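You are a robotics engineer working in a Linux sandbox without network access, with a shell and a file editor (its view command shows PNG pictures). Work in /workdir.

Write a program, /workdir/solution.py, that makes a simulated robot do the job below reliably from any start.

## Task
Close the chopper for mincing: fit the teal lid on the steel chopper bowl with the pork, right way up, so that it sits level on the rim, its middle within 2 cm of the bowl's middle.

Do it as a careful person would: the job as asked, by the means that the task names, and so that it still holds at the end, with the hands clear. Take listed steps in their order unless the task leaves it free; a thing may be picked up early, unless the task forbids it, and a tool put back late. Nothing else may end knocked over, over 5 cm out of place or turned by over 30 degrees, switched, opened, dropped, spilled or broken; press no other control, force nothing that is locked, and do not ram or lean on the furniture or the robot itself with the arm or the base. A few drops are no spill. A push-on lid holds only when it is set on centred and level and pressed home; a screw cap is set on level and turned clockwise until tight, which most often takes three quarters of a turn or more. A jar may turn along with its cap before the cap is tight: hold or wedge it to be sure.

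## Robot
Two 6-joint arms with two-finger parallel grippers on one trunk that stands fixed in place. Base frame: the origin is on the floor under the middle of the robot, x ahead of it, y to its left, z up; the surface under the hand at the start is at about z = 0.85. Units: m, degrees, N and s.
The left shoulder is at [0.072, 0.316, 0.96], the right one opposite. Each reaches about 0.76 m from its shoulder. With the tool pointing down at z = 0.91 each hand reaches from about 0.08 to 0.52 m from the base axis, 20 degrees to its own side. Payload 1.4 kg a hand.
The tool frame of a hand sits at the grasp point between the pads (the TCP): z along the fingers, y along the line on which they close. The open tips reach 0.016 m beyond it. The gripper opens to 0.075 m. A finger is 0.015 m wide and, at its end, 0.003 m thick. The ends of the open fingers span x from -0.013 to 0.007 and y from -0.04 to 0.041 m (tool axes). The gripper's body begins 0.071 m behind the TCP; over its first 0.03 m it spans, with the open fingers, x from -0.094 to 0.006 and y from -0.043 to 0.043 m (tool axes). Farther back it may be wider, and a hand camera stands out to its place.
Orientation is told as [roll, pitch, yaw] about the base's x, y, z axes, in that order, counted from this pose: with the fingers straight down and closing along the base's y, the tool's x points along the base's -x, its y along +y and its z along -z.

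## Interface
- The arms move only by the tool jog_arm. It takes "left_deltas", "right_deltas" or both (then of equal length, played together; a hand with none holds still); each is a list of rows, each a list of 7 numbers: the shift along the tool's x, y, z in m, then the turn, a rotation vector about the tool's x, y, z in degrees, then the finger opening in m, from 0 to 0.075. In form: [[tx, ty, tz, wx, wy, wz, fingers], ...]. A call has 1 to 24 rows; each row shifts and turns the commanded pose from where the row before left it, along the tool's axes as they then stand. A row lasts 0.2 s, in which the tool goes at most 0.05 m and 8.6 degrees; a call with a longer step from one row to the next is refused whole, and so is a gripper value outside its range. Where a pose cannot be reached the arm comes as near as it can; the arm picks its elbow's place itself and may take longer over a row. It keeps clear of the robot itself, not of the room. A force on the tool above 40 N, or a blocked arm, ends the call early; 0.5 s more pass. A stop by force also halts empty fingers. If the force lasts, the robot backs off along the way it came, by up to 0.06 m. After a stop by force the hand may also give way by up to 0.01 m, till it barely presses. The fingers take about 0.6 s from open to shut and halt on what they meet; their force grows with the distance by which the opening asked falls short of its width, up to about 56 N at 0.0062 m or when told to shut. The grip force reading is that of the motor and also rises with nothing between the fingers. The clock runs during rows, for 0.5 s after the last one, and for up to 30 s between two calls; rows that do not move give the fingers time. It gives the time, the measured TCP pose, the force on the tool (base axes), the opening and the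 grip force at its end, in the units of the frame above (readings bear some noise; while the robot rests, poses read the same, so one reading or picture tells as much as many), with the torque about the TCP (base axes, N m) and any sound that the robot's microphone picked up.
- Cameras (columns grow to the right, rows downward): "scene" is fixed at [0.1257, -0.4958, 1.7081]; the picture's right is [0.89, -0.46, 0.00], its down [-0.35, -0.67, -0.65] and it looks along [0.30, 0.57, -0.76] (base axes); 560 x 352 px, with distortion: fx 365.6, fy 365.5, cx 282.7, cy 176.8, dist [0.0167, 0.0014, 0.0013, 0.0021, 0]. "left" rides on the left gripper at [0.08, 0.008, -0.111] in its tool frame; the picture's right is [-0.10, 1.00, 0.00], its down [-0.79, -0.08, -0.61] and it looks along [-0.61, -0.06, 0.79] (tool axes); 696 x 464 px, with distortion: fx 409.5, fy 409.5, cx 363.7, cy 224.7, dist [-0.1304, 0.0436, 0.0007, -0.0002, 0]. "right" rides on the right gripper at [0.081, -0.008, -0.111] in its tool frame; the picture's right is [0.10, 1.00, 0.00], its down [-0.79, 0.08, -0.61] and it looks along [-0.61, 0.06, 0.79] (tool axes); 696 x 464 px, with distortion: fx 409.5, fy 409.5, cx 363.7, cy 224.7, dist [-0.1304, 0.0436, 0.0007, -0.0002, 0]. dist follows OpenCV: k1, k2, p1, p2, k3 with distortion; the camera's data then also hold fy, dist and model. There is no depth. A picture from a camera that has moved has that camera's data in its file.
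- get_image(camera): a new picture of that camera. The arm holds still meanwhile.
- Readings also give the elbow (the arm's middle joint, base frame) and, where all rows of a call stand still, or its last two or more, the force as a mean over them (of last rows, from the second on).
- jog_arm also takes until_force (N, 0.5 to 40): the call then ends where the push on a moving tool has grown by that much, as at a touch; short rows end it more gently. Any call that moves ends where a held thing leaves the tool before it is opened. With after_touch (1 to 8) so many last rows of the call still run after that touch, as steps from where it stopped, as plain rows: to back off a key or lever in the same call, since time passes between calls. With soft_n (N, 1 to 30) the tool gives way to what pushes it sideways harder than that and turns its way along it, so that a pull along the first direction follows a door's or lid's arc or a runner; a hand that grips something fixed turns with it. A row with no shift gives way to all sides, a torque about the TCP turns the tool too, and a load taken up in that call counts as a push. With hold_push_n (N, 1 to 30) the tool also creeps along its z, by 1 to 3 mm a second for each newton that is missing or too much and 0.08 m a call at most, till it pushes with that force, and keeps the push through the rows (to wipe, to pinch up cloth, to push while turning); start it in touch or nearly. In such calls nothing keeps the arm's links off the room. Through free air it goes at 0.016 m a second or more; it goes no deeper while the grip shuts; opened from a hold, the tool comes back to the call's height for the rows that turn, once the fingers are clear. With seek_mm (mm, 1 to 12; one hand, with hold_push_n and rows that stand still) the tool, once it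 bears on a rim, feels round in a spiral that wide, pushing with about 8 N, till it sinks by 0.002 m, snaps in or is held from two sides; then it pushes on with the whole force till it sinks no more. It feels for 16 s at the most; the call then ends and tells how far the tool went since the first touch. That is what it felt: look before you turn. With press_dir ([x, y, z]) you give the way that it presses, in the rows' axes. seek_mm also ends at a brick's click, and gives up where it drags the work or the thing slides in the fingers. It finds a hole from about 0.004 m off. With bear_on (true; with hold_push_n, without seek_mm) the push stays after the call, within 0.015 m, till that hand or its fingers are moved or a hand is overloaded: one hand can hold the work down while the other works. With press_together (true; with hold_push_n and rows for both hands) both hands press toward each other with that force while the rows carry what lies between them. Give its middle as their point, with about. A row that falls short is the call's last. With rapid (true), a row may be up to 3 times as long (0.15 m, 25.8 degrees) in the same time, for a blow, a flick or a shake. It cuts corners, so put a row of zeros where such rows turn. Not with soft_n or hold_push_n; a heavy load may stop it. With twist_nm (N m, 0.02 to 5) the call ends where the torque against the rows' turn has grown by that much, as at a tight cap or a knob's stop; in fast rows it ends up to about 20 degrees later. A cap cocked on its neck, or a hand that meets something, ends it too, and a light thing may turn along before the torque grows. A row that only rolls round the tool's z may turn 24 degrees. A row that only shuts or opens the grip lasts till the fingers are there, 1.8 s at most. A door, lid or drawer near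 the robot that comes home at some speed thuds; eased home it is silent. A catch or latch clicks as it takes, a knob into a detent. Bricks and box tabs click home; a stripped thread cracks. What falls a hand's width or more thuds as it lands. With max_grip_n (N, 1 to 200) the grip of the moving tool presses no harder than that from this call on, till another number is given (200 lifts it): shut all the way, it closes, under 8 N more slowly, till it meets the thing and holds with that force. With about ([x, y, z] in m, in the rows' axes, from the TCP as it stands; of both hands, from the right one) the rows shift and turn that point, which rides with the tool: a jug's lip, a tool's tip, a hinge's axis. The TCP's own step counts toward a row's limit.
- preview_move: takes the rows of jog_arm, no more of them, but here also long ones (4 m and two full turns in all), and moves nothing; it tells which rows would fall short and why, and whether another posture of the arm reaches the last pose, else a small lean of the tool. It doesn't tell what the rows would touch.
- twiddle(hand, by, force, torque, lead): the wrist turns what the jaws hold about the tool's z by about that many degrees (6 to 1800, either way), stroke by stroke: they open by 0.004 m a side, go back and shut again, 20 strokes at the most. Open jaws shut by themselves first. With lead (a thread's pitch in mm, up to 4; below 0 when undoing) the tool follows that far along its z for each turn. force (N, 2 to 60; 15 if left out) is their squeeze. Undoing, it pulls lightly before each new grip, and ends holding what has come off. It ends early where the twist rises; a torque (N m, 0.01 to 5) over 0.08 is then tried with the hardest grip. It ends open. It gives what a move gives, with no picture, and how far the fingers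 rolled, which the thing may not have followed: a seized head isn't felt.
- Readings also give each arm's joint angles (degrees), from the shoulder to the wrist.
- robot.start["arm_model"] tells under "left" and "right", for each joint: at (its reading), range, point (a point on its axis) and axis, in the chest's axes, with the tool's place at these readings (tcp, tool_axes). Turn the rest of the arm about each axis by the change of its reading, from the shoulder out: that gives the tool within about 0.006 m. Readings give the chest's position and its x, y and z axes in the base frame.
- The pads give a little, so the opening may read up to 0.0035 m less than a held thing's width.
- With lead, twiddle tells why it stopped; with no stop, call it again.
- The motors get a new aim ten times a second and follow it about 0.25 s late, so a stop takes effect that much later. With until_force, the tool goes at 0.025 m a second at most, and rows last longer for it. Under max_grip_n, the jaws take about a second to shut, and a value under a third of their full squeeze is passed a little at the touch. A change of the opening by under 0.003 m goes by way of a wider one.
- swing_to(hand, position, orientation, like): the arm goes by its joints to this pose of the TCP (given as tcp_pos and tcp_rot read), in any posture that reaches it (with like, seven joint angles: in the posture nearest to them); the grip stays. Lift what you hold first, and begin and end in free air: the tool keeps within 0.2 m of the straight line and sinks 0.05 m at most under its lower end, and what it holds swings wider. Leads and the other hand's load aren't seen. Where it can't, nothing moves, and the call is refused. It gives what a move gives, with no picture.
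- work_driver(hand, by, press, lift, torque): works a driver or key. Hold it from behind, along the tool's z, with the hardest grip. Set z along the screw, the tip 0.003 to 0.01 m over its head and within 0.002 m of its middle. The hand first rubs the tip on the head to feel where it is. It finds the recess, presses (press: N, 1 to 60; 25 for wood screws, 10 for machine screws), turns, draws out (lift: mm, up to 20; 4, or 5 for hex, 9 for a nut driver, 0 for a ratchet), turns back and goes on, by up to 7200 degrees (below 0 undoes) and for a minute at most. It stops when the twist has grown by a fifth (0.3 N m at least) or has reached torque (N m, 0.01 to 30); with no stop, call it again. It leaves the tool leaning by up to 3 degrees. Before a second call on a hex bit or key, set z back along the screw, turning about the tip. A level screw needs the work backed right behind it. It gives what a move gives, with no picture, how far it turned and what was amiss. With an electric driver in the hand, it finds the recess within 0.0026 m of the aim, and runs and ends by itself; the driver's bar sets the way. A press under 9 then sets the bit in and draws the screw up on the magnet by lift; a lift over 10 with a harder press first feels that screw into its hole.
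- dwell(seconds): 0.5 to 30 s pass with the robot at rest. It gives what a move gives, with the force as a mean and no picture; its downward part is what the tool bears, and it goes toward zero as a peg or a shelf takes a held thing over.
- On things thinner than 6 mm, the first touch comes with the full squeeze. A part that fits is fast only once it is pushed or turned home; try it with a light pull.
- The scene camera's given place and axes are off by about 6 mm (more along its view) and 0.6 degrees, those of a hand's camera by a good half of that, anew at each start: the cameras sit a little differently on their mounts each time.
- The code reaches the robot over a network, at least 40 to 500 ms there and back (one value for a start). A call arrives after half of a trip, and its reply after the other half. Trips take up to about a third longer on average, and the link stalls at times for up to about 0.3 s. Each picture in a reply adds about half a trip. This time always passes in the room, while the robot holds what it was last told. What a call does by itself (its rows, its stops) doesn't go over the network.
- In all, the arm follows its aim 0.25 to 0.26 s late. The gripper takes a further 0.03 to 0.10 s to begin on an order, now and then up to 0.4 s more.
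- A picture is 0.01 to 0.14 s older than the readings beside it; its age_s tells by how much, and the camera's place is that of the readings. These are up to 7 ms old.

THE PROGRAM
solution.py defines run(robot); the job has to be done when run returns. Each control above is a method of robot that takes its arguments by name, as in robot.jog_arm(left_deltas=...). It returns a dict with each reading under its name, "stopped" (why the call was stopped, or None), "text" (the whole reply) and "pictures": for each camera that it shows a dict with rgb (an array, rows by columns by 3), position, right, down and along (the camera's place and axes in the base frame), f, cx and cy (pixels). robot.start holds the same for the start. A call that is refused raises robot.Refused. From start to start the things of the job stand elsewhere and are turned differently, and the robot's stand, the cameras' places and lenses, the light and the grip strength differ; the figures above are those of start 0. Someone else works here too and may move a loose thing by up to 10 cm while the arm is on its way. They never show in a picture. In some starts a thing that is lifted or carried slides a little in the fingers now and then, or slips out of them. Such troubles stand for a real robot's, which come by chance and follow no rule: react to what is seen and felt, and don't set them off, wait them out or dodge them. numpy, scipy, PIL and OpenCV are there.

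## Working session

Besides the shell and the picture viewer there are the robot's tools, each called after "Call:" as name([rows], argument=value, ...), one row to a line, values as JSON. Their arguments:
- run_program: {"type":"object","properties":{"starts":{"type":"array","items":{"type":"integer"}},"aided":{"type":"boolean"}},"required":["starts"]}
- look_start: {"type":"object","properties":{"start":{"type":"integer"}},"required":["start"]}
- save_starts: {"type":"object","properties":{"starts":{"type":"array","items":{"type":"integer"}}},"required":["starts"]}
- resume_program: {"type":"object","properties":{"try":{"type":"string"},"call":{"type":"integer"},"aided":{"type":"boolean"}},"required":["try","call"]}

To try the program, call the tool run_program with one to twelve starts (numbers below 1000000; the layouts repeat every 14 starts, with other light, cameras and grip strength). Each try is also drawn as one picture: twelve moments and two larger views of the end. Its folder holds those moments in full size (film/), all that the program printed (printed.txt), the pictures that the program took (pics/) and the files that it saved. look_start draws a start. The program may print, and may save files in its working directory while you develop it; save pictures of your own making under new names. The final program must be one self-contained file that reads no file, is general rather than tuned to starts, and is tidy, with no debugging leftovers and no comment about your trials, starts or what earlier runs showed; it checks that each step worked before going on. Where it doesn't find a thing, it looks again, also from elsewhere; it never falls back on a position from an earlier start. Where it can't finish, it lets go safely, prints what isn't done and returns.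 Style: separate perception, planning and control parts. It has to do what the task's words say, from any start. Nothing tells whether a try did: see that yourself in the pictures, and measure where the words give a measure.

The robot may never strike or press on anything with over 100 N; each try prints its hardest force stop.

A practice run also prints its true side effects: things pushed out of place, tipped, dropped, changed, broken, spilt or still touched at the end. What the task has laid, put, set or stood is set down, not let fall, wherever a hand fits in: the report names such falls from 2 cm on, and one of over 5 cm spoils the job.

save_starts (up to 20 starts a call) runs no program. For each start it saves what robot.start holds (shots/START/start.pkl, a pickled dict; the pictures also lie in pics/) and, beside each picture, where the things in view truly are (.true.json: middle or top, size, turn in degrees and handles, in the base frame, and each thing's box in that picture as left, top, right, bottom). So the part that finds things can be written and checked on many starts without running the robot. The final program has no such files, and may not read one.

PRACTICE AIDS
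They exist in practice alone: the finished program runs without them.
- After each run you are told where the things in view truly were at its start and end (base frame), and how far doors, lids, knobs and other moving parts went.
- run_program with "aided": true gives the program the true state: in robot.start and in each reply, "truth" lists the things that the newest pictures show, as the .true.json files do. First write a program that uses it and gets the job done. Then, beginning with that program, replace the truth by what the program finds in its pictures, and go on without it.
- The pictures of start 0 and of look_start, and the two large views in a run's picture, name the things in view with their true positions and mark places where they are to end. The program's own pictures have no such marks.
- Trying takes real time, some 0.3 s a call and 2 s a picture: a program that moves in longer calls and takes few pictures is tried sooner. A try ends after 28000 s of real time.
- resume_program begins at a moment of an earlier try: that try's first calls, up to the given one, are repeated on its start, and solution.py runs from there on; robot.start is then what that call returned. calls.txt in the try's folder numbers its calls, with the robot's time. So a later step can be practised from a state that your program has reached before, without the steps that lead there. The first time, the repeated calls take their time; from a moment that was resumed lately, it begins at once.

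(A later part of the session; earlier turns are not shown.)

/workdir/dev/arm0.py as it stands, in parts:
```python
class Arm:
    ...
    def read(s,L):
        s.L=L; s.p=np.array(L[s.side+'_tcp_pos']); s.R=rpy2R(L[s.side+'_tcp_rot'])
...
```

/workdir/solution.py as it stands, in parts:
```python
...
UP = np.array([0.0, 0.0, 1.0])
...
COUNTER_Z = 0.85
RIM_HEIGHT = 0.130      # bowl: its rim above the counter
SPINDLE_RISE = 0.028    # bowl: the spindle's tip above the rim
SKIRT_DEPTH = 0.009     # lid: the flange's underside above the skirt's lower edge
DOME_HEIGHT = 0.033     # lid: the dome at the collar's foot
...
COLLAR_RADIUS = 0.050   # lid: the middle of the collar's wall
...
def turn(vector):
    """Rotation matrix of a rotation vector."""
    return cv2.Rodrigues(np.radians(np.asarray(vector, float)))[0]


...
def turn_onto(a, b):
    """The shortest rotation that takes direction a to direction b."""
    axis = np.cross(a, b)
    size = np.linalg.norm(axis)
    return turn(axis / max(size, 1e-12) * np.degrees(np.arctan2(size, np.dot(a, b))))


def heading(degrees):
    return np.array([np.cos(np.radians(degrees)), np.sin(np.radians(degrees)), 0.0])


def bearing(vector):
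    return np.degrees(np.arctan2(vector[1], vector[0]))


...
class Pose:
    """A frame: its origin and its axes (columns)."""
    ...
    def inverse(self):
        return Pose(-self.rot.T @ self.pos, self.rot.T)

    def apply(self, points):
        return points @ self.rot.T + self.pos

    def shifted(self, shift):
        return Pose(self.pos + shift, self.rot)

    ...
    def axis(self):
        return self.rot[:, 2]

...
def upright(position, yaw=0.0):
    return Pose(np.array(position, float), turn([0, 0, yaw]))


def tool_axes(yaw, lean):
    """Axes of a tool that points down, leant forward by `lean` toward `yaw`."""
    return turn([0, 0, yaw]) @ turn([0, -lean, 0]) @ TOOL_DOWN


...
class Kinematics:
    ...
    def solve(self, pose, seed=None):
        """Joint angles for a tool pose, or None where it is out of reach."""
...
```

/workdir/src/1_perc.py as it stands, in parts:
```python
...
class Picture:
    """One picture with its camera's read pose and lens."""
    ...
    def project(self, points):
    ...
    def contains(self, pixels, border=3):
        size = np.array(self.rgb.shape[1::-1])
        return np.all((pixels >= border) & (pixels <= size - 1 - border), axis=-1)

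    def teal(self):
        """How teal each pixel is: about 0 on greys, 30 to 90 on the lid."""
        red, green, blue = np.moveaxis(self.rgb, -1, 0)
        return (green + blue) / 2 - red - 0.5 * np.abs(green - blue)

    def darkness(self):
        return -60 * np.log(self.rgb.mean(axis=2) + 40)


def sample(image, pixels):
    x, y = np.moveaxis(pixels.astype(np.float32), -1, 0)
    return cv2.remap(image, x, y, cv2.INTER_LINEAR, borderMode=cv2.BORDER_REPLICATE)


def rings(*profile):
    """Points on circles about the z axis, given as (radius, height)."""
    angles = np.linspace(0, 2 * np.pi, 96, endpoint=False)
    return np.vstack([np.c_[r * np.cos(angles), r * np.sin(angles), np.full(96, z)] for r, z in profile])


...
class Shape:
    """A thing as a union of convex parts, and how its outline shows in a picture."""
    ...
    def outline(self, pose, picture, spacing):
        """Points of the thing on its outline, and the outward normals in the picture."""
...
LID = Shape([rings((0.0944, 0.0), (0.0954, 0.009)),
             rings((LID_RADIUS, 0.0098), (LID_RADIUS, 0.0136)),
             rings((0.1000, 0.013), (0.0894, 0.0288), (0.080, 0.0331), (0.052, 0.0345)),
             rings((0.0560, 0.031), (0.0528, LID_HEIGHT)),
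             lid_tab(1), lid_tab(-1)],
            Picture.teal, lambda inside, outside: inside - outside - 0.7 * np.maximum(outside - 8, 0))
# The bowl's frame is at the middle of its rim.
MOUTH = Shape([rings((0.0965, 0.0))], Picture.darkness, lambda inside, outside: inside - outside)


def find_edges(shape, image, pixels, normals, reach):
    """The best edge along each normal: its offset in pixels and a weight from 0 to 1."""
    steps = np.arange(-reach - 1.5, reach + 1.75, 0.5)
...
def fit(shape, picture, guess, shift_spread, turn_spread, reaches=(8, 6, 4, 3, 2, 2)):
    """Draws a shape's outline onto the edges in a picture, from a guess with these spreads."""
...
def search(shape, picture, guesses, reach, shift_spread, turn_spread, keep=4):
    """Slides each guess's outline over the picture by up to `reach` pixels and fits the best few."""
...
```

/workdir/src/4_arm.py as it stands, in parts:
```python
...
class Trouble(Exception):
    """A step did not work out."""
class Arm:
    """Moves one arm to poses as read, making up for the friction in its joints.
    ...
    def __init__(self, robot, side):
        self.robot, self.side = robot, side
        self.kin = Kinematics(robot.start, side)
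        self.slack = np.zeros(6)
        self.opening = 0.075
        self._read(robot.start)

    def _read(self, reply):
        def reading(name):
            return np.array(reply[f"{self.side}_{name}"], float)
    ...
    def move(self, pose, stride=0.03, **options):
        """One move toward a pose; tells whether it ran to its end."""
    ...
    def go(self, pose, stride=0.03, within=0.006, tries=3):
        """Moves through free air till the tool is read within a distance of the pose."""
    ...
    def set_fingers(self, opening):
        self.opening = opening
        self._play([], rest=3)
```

View /workdir/v/m.png

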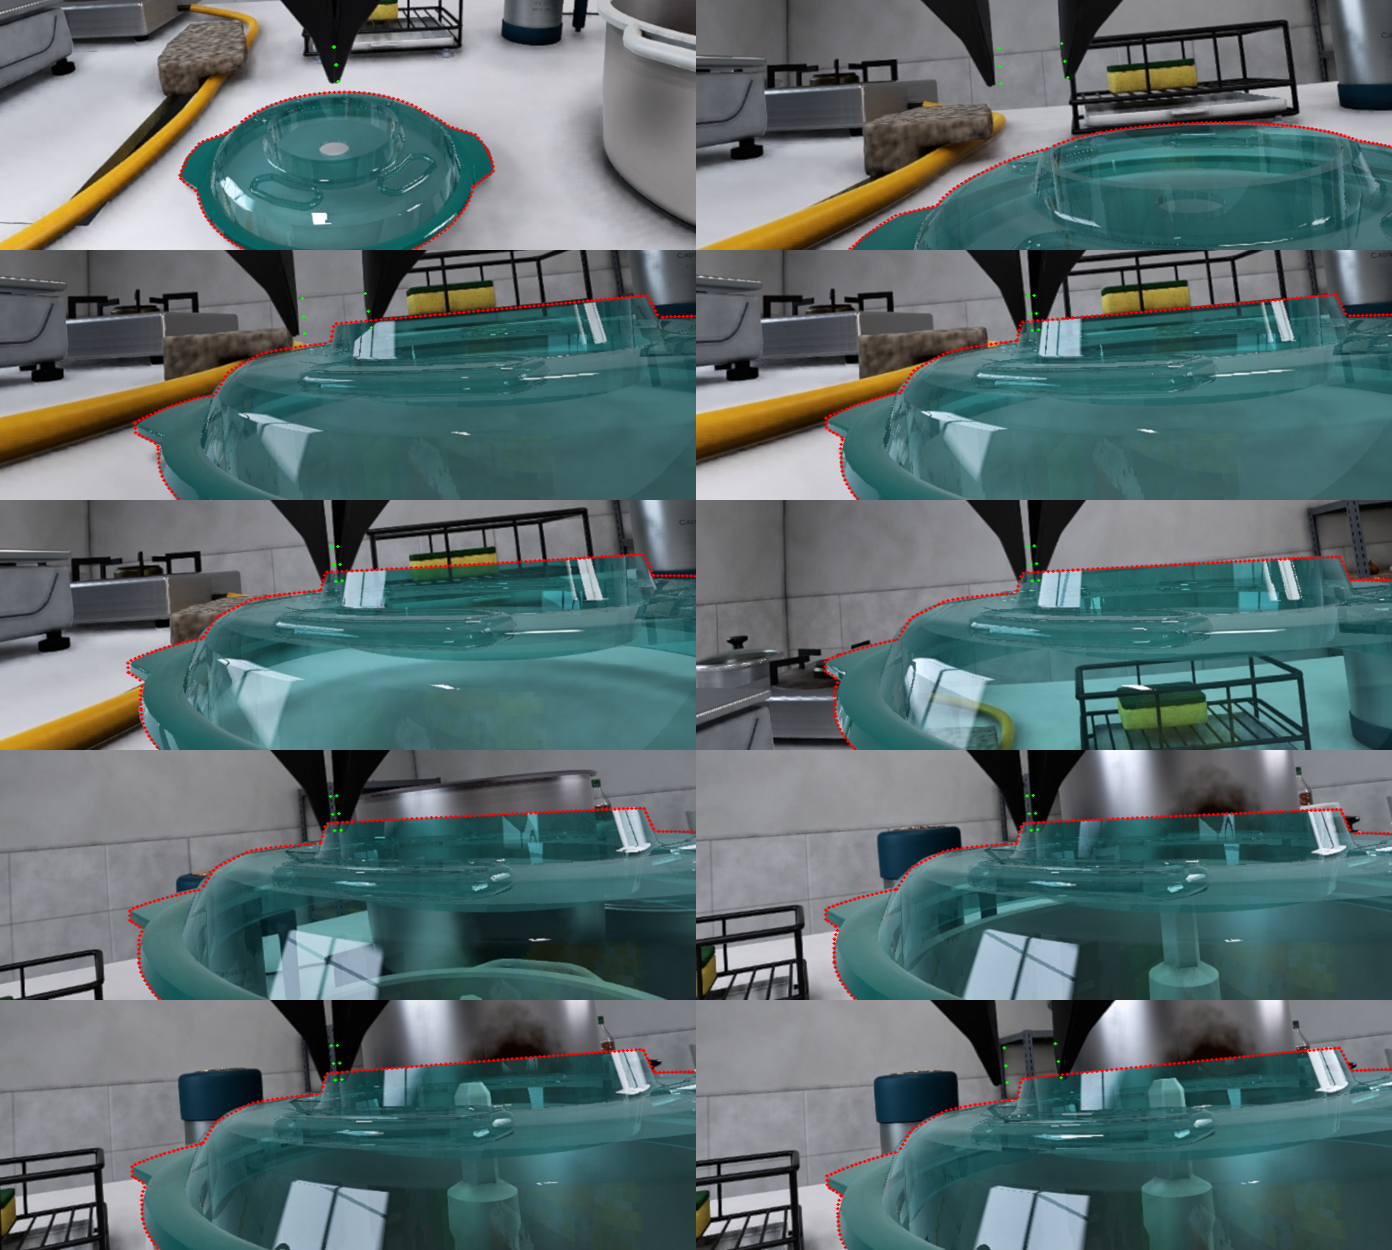

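```bash
cd /workdir/src; python3 - <<'EOF'
s=open('1_perc.py').read()
s+='''def find_lid(picture, around=None):
    """The lid lying flat on the counter: anywhere in the scene picture, or near a place in a hand's."""
    if around is None:
        guesses = [upright([x, y, COUNTER_Z], yaw) for x in np.arange(0.3, 0.95, 0.08)
                   for y in np.arange(-0.3, 0.75, 0.08) for yaw in (0, 45, 90, 135)]
        return search(LID, picture, guesses, 20, [0.03, 0.03, 0.004], [1, 1, 30])[0]
    guesses = [Pose(around.pos + [x, y, 0], turn([roll, pitch, 0]) @ turn([0, 0, yaw]) @ around.rot)
               for x, y in product((-0.08, -0.04, 0, 0.04, 0.08), (-0.07, 0, 0.07))
               for roll, pitch in ((0, 0), (4, 0), (-4, 0), (0, 4), (0, -4)) for yaw in (0, 45, 90, 135)]
    return search(LID, picture, guesses, 70, 0.03, [6, 6, 30])[0]


def follow_lid(picture, guess, shift_spread, turn_spread):
    """The lid where it is expected, give or take the spreads."""
    pixels = 3 * shift_spread * picture.focal[0] / np.linalg.norm(guess.pos - picture.pose.pos)
    guesses = [Pose(guess.pos + shift, turn(swing) @ guess.rot)
               for shift in shift_spread * np.array([np.zeros(3), *np.eye(3), *-np.eye(3)])
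               for swing in turn_spread * np.array([np.zeros(3), *np.eye(3)[:2], *-np.eye(3)[:2]])]
    sightings = search(LID, picture, guesses, int(np.clip(pixels, 10, 70)), shift_spread, turn_spread, keep=3)
    sightings.append(fit(LID, picture, guess, shift_spread, turn_spread, (14, 10, 8, 6, 4, 3, 2, 2)))
    return max(sightings, key=lambda sighting: sighting.match * sighting.in_view ** 0.5)


def find_bowl(picture, around=None):
    """The open bowl: anywhere in the scene picture, or near a place in a hand's."""
    rim = COUNTER_Z + RIM_HEIGHT
    if around is None:
        guesses = [upright([x, y, rim]) for x in np.arange(0.3, 0.95, 0.06) for y in np.arange(-0.35, 0.6, 0.06)]
        sightings = search(MOUTH, picture, guesses, 16, [0.03, 0.03, 0.004], 1, keep=8)
    else:
        guesses = [Pose(np.array([around[0] + x, around[1] + y, rim]), turn([roll, pitch, 0]))
                   for x, y in product(np.linspace(-0.09, 0.09, 7), repeat=2)
                   for roll, pitch in product((-4, 0, 4), repeat=2)]
        sightings = search(MOUTH, picture, guesses, 70, 0.05, 10, keep=6)
    inside = rings(*[(radius, 0.0) for radius in (0.03, 0.05, 0.07)])
    for sighting in sightings:
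        if np.median(sample(picture.teal(), picture.project(sighting.pose.apply(inside))[None])) < 8:
            return sighting
    return sightings[-1]


def wall_print(picture, bowl):
    """The changes of brightness across the outline of the bowl's wall, to tell later if it has moved."""
    points, normals = WALL.outline(bowl, picture, 3.0)
    pixels = picture.project(bowl.apply(points))
    kept = (points[:, 2] < -0.02) & picture.contains(pixels, 8)
    line = pixels[kept, None] + np.arange(-6, 7)[:, None] * normals[kept, None]
    return np.tanh(np.diff(sample(cv2.GaussianBlur(picture.darkness(), (0, 0), 1.2), line), axis=1) / 3).ravel()


'''
s=s.replace('''lambda inside, outside: inside - outside)

''','''lambda inside, outside: inside - outside)
WALL = Shape([rings((0.098, -0.008), (0.090, -0.10), (0.086, -0.118), (0.075, -RIM_HEIGHT))],
             Picture.darkness, lambda inside, outside: np.abs(inside - outside))

''',1)
open('1_perc.py','w').write(s)
EOF
cat > 3_plan.py <<'EOF'
FINGERTIP = np.array([0.007, 0.0, 0.016])   # in the tool's frame: the corner that is lowest when it leans
LEAN, MOST_LEAN = 54.0, 63.0                # of the tool on the lid; beyond, its camera meets the counter
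CARRY_GAP = SKIRT_DEPTH + SPINDLE_RISE + 0.020


def levelled(seen, tool):
    """Where a level thing truly stands, given its pose as seen from a hand that leans off its reading."""
    wrist = tool.pos - 0.15 * tool.axis
    return wrist + turn_onto(seen.axis, UP) @ (seen.pos - wrist)


def view_pose(kin, mount, target, views):
    """The first tool pose in reach that has the camera see the target as a view asks.

    A view is the line of sight's yaw and descent, its length, and its place in the picture.
    """
    for yaw, descent, distance, sight in views:
        line = heading(yaw) * np.cos(np.radians(descent)) - UP * np.sin(np.radians(descent))
        own = mount.rot @ np.r_[sight, 1.0] / np.linalg.norm(np.r_[sight, 1.0])
        axes = tool_axes(*least_squares(lambda angles: tool_axes(*angles) @ own - line, [yaw, 30.0]).x)
        pose = Pose(target - distance * line - axes @ mount.pos, axes)
        if kin.solve(pose) is not None:
            return pose
    raise Trouble(f"no view of {np.round(target, 2)} is in reach")


def lid_view(kin, mount, lid):
    yaw = bearing(lid - kin.shoulder)
    return view_pose(kin, mount, lid, [(yaw, descent, distance, (0.0, -0.19))
                                       for descent in (33, 27, 21) for distance in (0.37, 0.32, 0.43)])


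def bowl_view(kin, mount, bowl):
    yaw = bearing(bowl - kin.shoulder)
    return view_pose(kin, mount, bowl, [(yaw + side, descent, 0.37, (0.33, -0.22))
                                        for descent in (32, 26, 20) for side in (18, 8, 0)])


@dataclass
class Pinch:
    """A pinch on the collar's wall, with the fingers leaning along the wall."""
    yaw: float      # the way that the fingers point, seen from above
    lean: float     # from the lid's axis

    def pose(self, lid, height=DOME_HEIGHT, back=0.0):
        """The tool pose with its fingertips this high on the lid and this far short of the pinch."""
        left = np.cross(lid.axis, heading(self.yaw))
        left /= np.linalg.norm(left)
        ahead = np.cross(left, lid.axis)
        axes = np.c_[ahead, left, lid.axis] @ tool_axes(0, self.lean)
        tip = lid.pos + COLLAR_RADIUS * left + (0.002 - back) * ahead + height * lid.axis
        return Pose(tip - axes @ FINGERTIP, axes)


def swung(kin, lid, place):
    """The lid's pose after the arm has swung about its shoulder to bring it to a place."""
    swing = bearing(place - kin.shoulder) - bearing(lid.pos - kin.shoulder)
    return Pose(place, turn([0, 0, swing]) @ lid.rot)


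def plan_pinch(kin, lid, bowl):
    """The pinch that reaches the lid and leans just enough to reach over the bowl too."""
    out = (lid.pos - kin.shoulder)[:2]
    yaw = bearing(out) + np.degrees(np.arcsin(COLLAR_RADIUS / np.linalg.norm(out)))
    beyond = bowl[:2] + 0.015 * heading(bearing(bowl - kin.shoulder))[:2]
    over = swung(kin, lid, np.r_[beyond, lid.pos[2] + RIM_HEIGHT + SPINDLE_RISE])
    for lean in np.arange(LEAN, MOST_LEAN, 1.0):
        pinch = Pinch(yaw, lean)
        hold = lid.inverse() @ pinch.pose(lid)
        if all(kin.solve(pose) is not None for pose in (pinch.pose(lid, 0.06), over @ hold)):
            return pinch
    return Pinch(yaw, MOST_LEAN)


def within_reach(kin, tool, about, seed):
    """The tool pose, leant further about a point as far as its reach needs."""
    for extra in np.arange(0, 20, 0.5):
        swing = turn(-extra * heading(bearing(about - kin.shoulder) + 90))
        pose = Pose(about + swing @ (tool.pos - about), swing @ tool.rot)
        if kin.solve(pose, seed) is not None:
            return pose
    raise Trouble("the bowl is out of the left hand's reach")


@dataclass
class Offset:
    """How the lid stands to its seat on the bowl, in base axes."""
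    aside: np.ndarray
    gap: float
    axis: np.ndarray

    @classmethod
    def between(cls, lid, bowl):
        level = turn_onto(bowl.axis, UP)
        shift = level @ (lid.pos - bowl.pos)
        return cls(shift * [1, 1, 0], shift[2] + SKIRT_DEPTH, level @ lid.axis)

    @property
    def miss(self):
        return np.linalg.norm(self.aside)

    @property
    def tilt(self):
        return np.degrees(np.arccos(np.clip(self.axis[2], -1, 1)))

    def __str__(self):
        return f"{1000 * self.miss:.1f} mm off centre, {1000 * self.gap:.1f} mm up, tilted {self.tilt:.1f} degrees"


EOF
python3 - <<'EOF'
s=open('/workdir/src/4_arm.py').read()
s=s.replace('''        self._read(robot.start)
''','''        self._read(robot.start)
        self.mount = self.pose.inverse() @ Picture(robot.start["pictures"][side]).pose
''')
s=s.rstrip()+'''

    def look(self):
        return Picture(self.robot.get_image(camera=self.side)["pictures"][self.side])


'''
open('/workdir/src/4_arm.py','w').write(s)
EOF
cat > 5_job.py <<'EOF'
class Job:
    def __init__(self, robot):
        self.robot = robot
        self.left, self.right = Arm(robot, "left"), Arm(robot, "right")

    def scene(self):
        return Picture(self.robot.get_image(camera="scene")["pictures"]["scene"])

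    def watch_bowl(self):
        arm = self.right
        for _ in range(5):
            if self.aim is None or np.linalg.norm(self.aim - self.watched) > 0.012:
                self.aim = self.watched
                arm.go(bowl_view(arm.kin, arm.mount, self.aim))
                arm.set_fingers(0.0)
            picture = arm.look()
            seen = find_bowl(picture, self.watched)
            DBG('bowl', picture, seen)
            self.watched = seen.pose.pos
            if np.linalg.norm(self.aim - self.watched) <= 0.012:
                self.bowl_seen = seen.pose
                self.bowl = levelled(seen.pose, arm.pose)
                self.wall = wall_print(picture, seen.pose)
                print('bowl at', self.bowl)
                return
        raise Trouble("no bowl")

    def pick(self, lid):
        arm = self.left
        arm.opening = 0.0
        for _ in range(3):
            arm.go(lid_view(arm.kin, arm.mount, lid.pos))
            picture = arm.look()
            seen = find_lid(picture, lid)
            DBG('far', picture, seen)
            moved = np.linalg.norm(seen.pose.pos - lid.pos)
            lid = seen.pose
            if moved < 0.05 and seen.score > 0.6:
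                break
        pinch = plan_pinch(arm.kin, lid, self.bowl)
        print(pinch)
        arm.opening = 0.024
        arm.go(pinch.pose(lid, 0.075, 0.085))
        for height, back, shift, swing in ((0.060, 0.075, 0.010, 2.0), (0.050, 0.0, 0.004, 1.0)):
            arm.go(pinch.pose(lid, height, back), 0.015, 0.002)
            picture = arm.look()
            seen = follow_lid(picture, lid, shift, swing)
            DBG('near', picture, seen)
            lid = seen.pose
        arm.go(pinch.pose(lid, 0.046), 0.005, 0.0015)
        for height in (0.040, 0.036, 0.033, 0.030, 0.027, 0.024):
            goal = pinch.pose(lid, height)
            arm.move(goal, 0.004)
            print('down', height, np.round((arm.pose.pos - goal.pos) * 1000, 1), arm.force)
            if (arm.pose.pos - goal.pos) @ lid.axis > 0.0015:
                break
        picture = arm.look()
        seen = follow_lid(picture, lid, 0.003, 1.0)
        DBG('down', picture, seen, arm)
        self.picked = lid = seen.pose
        self.hold = arm.pose.inverse() @ lid
        arm.set_fingers(0.0)
        arm.go(arm.pose.shifted(0.025 * UP), 0.008)
        self.check_hold()

    def check_hold(self):
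        arm = self.left
        picture = arm.look()
        seen = follow_lid(picture, arm.pose @ self.hold, 0.003, 2.0)
        DBG('hold', picture, seen, arm)
        if arm.width < 0.001:
            raise Trouble('lost')
        self.hold = arm.pose.inverse() @ seen.pose

    def bring(self, lid, stride=0.02, within=0.006):
        arm = self.left
        arm.go(within_reach(arm.kin, lid @ self.hold.inverse(), lid.pos, arm.joints), stride, within)

    def carry(self):
        arm = self.left
        high = self.picked.pos[2] + RIM_HEIGHT - SKIRT_DEPTH + CARRY_GAP
        self.bring(Pose(np.r_[self.picked.pos[:2], high], self.picked.rot))
        self.check_hold()
        self.watch_bowl()
        self.bring(swung(arm.kin, self.picked, np.r_[self.bowl[:2], high]))
        self.check_hold()

    def measure(self, guess, shift, swing):
        picture = self.right.look()
        seen = follow_lid(picture, guess, shift, swing)
        offset = Offset.between(seen.pose, self.bowl_seen)
        DBG('seat', picture, seen, offset, self.bowl_seen)
        print('wall', np.corrcoef(self.wall, wall_print(picture, self.bowl_seen))[0, 1].round(2))
        return seen.pose, offset

    def seat(self):
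        arm = self.left
        to_view = turn_onto(UP, self.bowl_seen.axis)
        yaw = bearing((arm.pose @ self.hold).rot[:, 0])
        guess = Pose(self.bowl_seen.pos + to_view @ UP * (CARRY_GAP - SKIRT_DEPTH), to_view @ turn([0, 0, yaw]))
        lid, offset = self.measure(guess, 0.02, 4)
        for gap in (0.040, 0.026, 0.026, 0.014, 0.006, 0.0):
            held = arm.pose @ self.hold
            shift = (gap - offset.gap) * UP - offset.aside
            before = held
            self.bring(Pose(held.pos + shift, turn_onto(offset.axis, UP) @ held.rot), 0.005, 0.0015 if gap > 0.01 else 0.1)
            held = arm.pose @ self.hold
            guess = Pose(lid.pos + to_view @ (held.pos - before.pos), to_view @ held.rot @ before.rot.T @ to_view.T @ lid.rot)
            lid, offset = self.measure(guess, 0.005, 2)
        arm.set_fingers(0.02)
        arm.go(within_reach(arm.kin, arm.pose.shifted(0.04 * UP), arm.pose.pos + 0.04 * UP, arm.joints), 0.008)
        arm.go(Pose(np.array([0.33, 0.33, 1.08]), tool_axes(0, 40)))
        self.measure(lid, 0.005, 2)

    def work(self):
        scene = Picture(self.robot.start["pictures"]["scene"])
        lid, bowl = find_lid(scene), find_bowl(scene)
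        for arm in (self.left, self.right):
            arm.go(arm.pose.shifted(0.10 * UP))
        self.aim, self.watched = None, bowl.pose.pos
        self.watch_bowl()
        self.pick(lid.pose)
        self.carry()
        self.seat()


def run(robot):
    Job(robot).work()
EOF
cat > ../dev/harness.py <<'EOF'


import pickle as _pk, traceback as _tb
_LOG=[]; _T={}
np.set_printoptions(precision=2,suppress=True,linewidth=200)
class _Spy:
    def __init__(s,r): s.r=r; s.start=r.start; s.note(r.start); s.n=0
    def note(s,L):
        for t in L.get('truth') or []: _T[t['name']]=t
    def __getattr__(s,k):
        def f(**kw):
            L=getattr(s.r,k)(**kw); s.note(L); s.n+=1
            if k=='get_image': _LOG.append(dict(cam=kw['camera'],pic=L['pictures'][kw['camera']],call=s.n,truth={t['name']:t for t in L.get('truth') or [] if 'chopper' in t['name']}))
            extra=[l for l in L['text'].split('\n') if 'reach' in l or 'sound' in l or 'hear' in l]
            if L.get('stopped') or extra: print('   !!',s.n,L.get('time'),L.get('stopped'),extra)
            return L
        return f
def DBG(tag,picture,seen,*more):
    e=_LOG[-1] if _LOG else {'call':0}; e['tag']=tag; e['fit']=(seen.pose.pos,seen.pose.rot,seen.in_view,seen.match)
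    txt=f"[{len(_LOG)-1}/{e['call']}] {tag} v{seen.in_view:.2f} m{seen.match:.2f}"
    t=_T.get('teal chopper lid'); b=_T.get('chopper bowl rim')
    if tag=='seat':
        o=more[0]; e['bowl']=(more[1].pos,more[1].rot); txt+=f" off {np.r_[o.aside[:2],o.gap]*1000} tilt {np.degrees(o.axis[:2])}"
        if t: txt+=f" TRUE {(np.array(t['centre'])-b['top']-[0,0,0.012])*1000} {t['tilt']}"
    else:
        txt+=f" {seen.pose.pos*1000} {np.degrees(seen.pose.axis[:2])}"
        if more: txt+=f" tip {seen.pose.inverse().apply(more[0].pose.apply(FINGERTIP))*1000} w{more[0].width}"; e['tool']=(more[0].pose.pos,more[0].pose.rot)
        if t: txt+=f" TRUE {b['top'] if 'bowl' in tag else (t['centre'],t['tilt'])}"
    print(txt)
_run=run
def run(robot):
    try: _run(_Spy(robot))
    except Exception: print(_tb.format_exc()[-700:])
    _pk.dump(_LOG,open('log.pkl','wb'))
EOF
cd ..; cat src/[0-9]_*.py dev/harness.py > solution.py
```

```text
(no output)
```

Call:
run_program(starts=[5], aided=true)

```text
start 5: the program ran to its end; ended at 77 s after 62 calls; force stops 0; side effects: none; picture: runs/006_start5/film.png
truly, at the start (base frame, m): teal chopper lid middle [0.625, 0.291, 0.871], turned -90.0 degrees; chopper bowl rim top [0.581, -0.019, 0.98], turned -90.0 degrees; cooker less key middle [0.603, -0.322, 0.91], slid to -0.0 (shut 0.0, open 0.002); white chopper spindle middle [0.581, -0.019, 0.931], turned -90.0 degrees; steel chopper bowl middle [0.581, -0.019, 0.916], turned -66.0 degrees; yellow gas hose middle [0.69, 0.504, 0.827]; black induction cooker middle [0.757, -0.277, 0.88], turned -90.0 degrees; orange gas valve middle [0.113, 0.388, 0.655], turned to 0.0 degrees (shut 0.0, open 180.0); top left drawer unit drawer middle [0.732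, -0.125, 0.721], slid to 0.0 (shut 0.0, open 0.495); steel stock pot middle [0.805, -0.276, 1.005], turned -90.0 degrees; shallow steel pan middle [0.738, -0.548, 0.896], turned -90.0 degrees; cereal bowl middle [0.642, 0.315, 0.524], turned -98.0 degrees
truly, at the end (base frame, m): teal chopper lid middle [0.578, -0.024, 0.998], turned -119.0 degrees; chopper bowl rim top [0.581, -0.019, 0.98], turned -90.0 degrees; cooker less key middle [0.603, -0.322, 0.91], slid to -0.0 (shut 0.0, open 0.002); steel chopper bowl middle [0.581, -0.019, 0.916], turned -66.0 degrees; white chopper spindle middle [0.58, -0.02, 0.931], turned -89.0 degrees; steel stock pot middle [0.805, -0.276, 1.005], turned -90.0 degrees; black induction cooker middle [0.757, -0.277, 0.88], turned -90.0 degrees
truly, parts that move: cooker less key slides from 0 (shut) to 2 (open) mm: -0 at the start, -0 to -0 on the way, -0 at the end; orange gas valve turns from 0 (shut) to 180 (open) degrees: 0 at the start, 0 to 0 on the way, 0 at the end; top left drawer unit drawer slides from 0 (shut) to 495 (open) mm: 0 at the start, 0 to 0 on the way, 0 at the end; cooker more key slides from 0 (shut) to 2 (open) mm: -0 at the start, -0 to -0 on the way, -0 at the end; pulse key slides from 0 (shut) to 3 (open) mm: -0 at the start, -0 to -0 on the way, -0 at the end; round middle key slides from 0 (shut) to 3 (open) mm: -0 at the start, -0 to -0 on the way, -0 at the end; crescent key slides from 0 (shut) to 3 (open) mm: -0 at the start, -0 to -0 on the way, -0 at the end
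[0/6] bowl v1.00 m0.97 [577.07 -22.33 969.09] [-1.    4.08] TRUE [0.581, -0.019, 0.98]
[1/9] bowl v1.00 m0.99 [574.28 -20.66 968.81] [-0.66  3.9 ] TRUE [0.581, -0.019, 0.98]
bowl at [ 0.57 -0.    0.98]
[2/11] far v1.00 m0.93 [622.14 287.88 851.36] [ 0.7  -0.16] TRUE ([0.625, 0.291, 0.871], 0)
Pinch(yaw=np.float64(3.8672750362514092), lean=np.float64(54.0))
[3/16] near v0.72 m0.92 [620.28 288.42 851.02] [ 0.78 -0.41] TRUE ([0.625, 0.291, 0.871], 0)
[4/18] near v0.47 m0.91 [620.14 288.5  851.56] [ 0.4  -0.68] TRUE ([0.625, 0.291, 0.871], 0)
down 0.04 [-0.8 -0.1 -3. ] [0.  0.5 2.2]
down 0.036 [-0.7 -0.5 -2.6] [-0.8  0.   1.5]
down 0.033 [-0.5 -0.7 -3.7] [-4.5  0.2  1.9]
down 0.03 [ 0.6  0.8 -0.5] [ 3.4  0.5 -0.3]
down 0.027 [ 0.7 -0.7 -0.5] [0.3 0.  1.8]
down 0.024 [0.7 0.5 1.8] [-4.4  0.   2. ]
[5/27] down v0.50 m0.76 [621.13 290.83 850.89] [ 1.12 -0.74] tip [48.33  1.63 26.51] w0.0239 TRUE ([0.625, 0.291, 0.871], 0)
[6/32] hold v0.48 m0.62 [616.53 292.33 872.97] [ 1.11 -1.44] tip [48.48 -0.81 26.68] w0.0029 TRUE ([0.617, 0.29, 0.891], 2)
[7/35] hold v0.48 m0.72 [ 616.83  288.39 1031.3 ] [ 1.06 -1.5 ] tip [51.69  1.06 26.27] w0.0029 TRUE ([0.621, 0.291, 1.05], 1)
[8/36] bowl v1.00 m0.99 [574.24 -21.29 969.12] [-0.57  3.95] TRUE [0.581, -0.019, 0.98]
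bowl at [ 0.57 -0.    0.98]
[9/38] hold v0.48 m0.77 [ 572.76    0.75 1025.68] [ 0.59 -2.9 ] tip [51.49  0.94 27.04] w0.0029 TRUE ([0.578, -0.001, 1.043], 3)
[10/39] seat v1.00 m0.93 off [-0.98 22.7  49.13] tilt [-0.93 -2.84] TRUE [-3. 18. 51.] 3
wall 0.96
[11/43] seat v1.00 m0.90 off [ 1.74 -1.21 35.44] tilt [ 0.09 -0.24] TRUE [-3. -6. 38.] 1
wall 0.99
[12/46] seat v1.00 m0.92 off [-0.92 -0.85 25.8 ] tilt [0.11 0.08] TRUE [-5. -5. 28.] 1
wall 0.98
[13/50] seat v1.00 m0.90 off [-1.3   1.91 29.76] tilt [-0.32  0.17] TRUE [-6. -2. 32.] 1
wall 0.98
[14/53] seat v1.00 m0.93 off [-0.21  0.79 14.17] tilt [0.13 0.05] TRUE [-5. -3. 17.] 1
wall 0.93
[15/55] seat v1.00 m0.92 off [ 1.13 -0.84  6.36] tilt [0.   0.19] TRUE [-4. -5.  9.] 1
wall 0.76
[16/57] seat v1.00 m0.91 off [ 2.42 -1.55  5.44] tilt [-0.64  0.55] TRUE [-3. -6.  8.] 1
wall 0.69
[17/62] seat v1.00 m0.97 off [ 2.18 -1.71  3.3 ] tilt [0.16 2.46] TRUE [-3. -5.  6.] 3
wall 0.68
```

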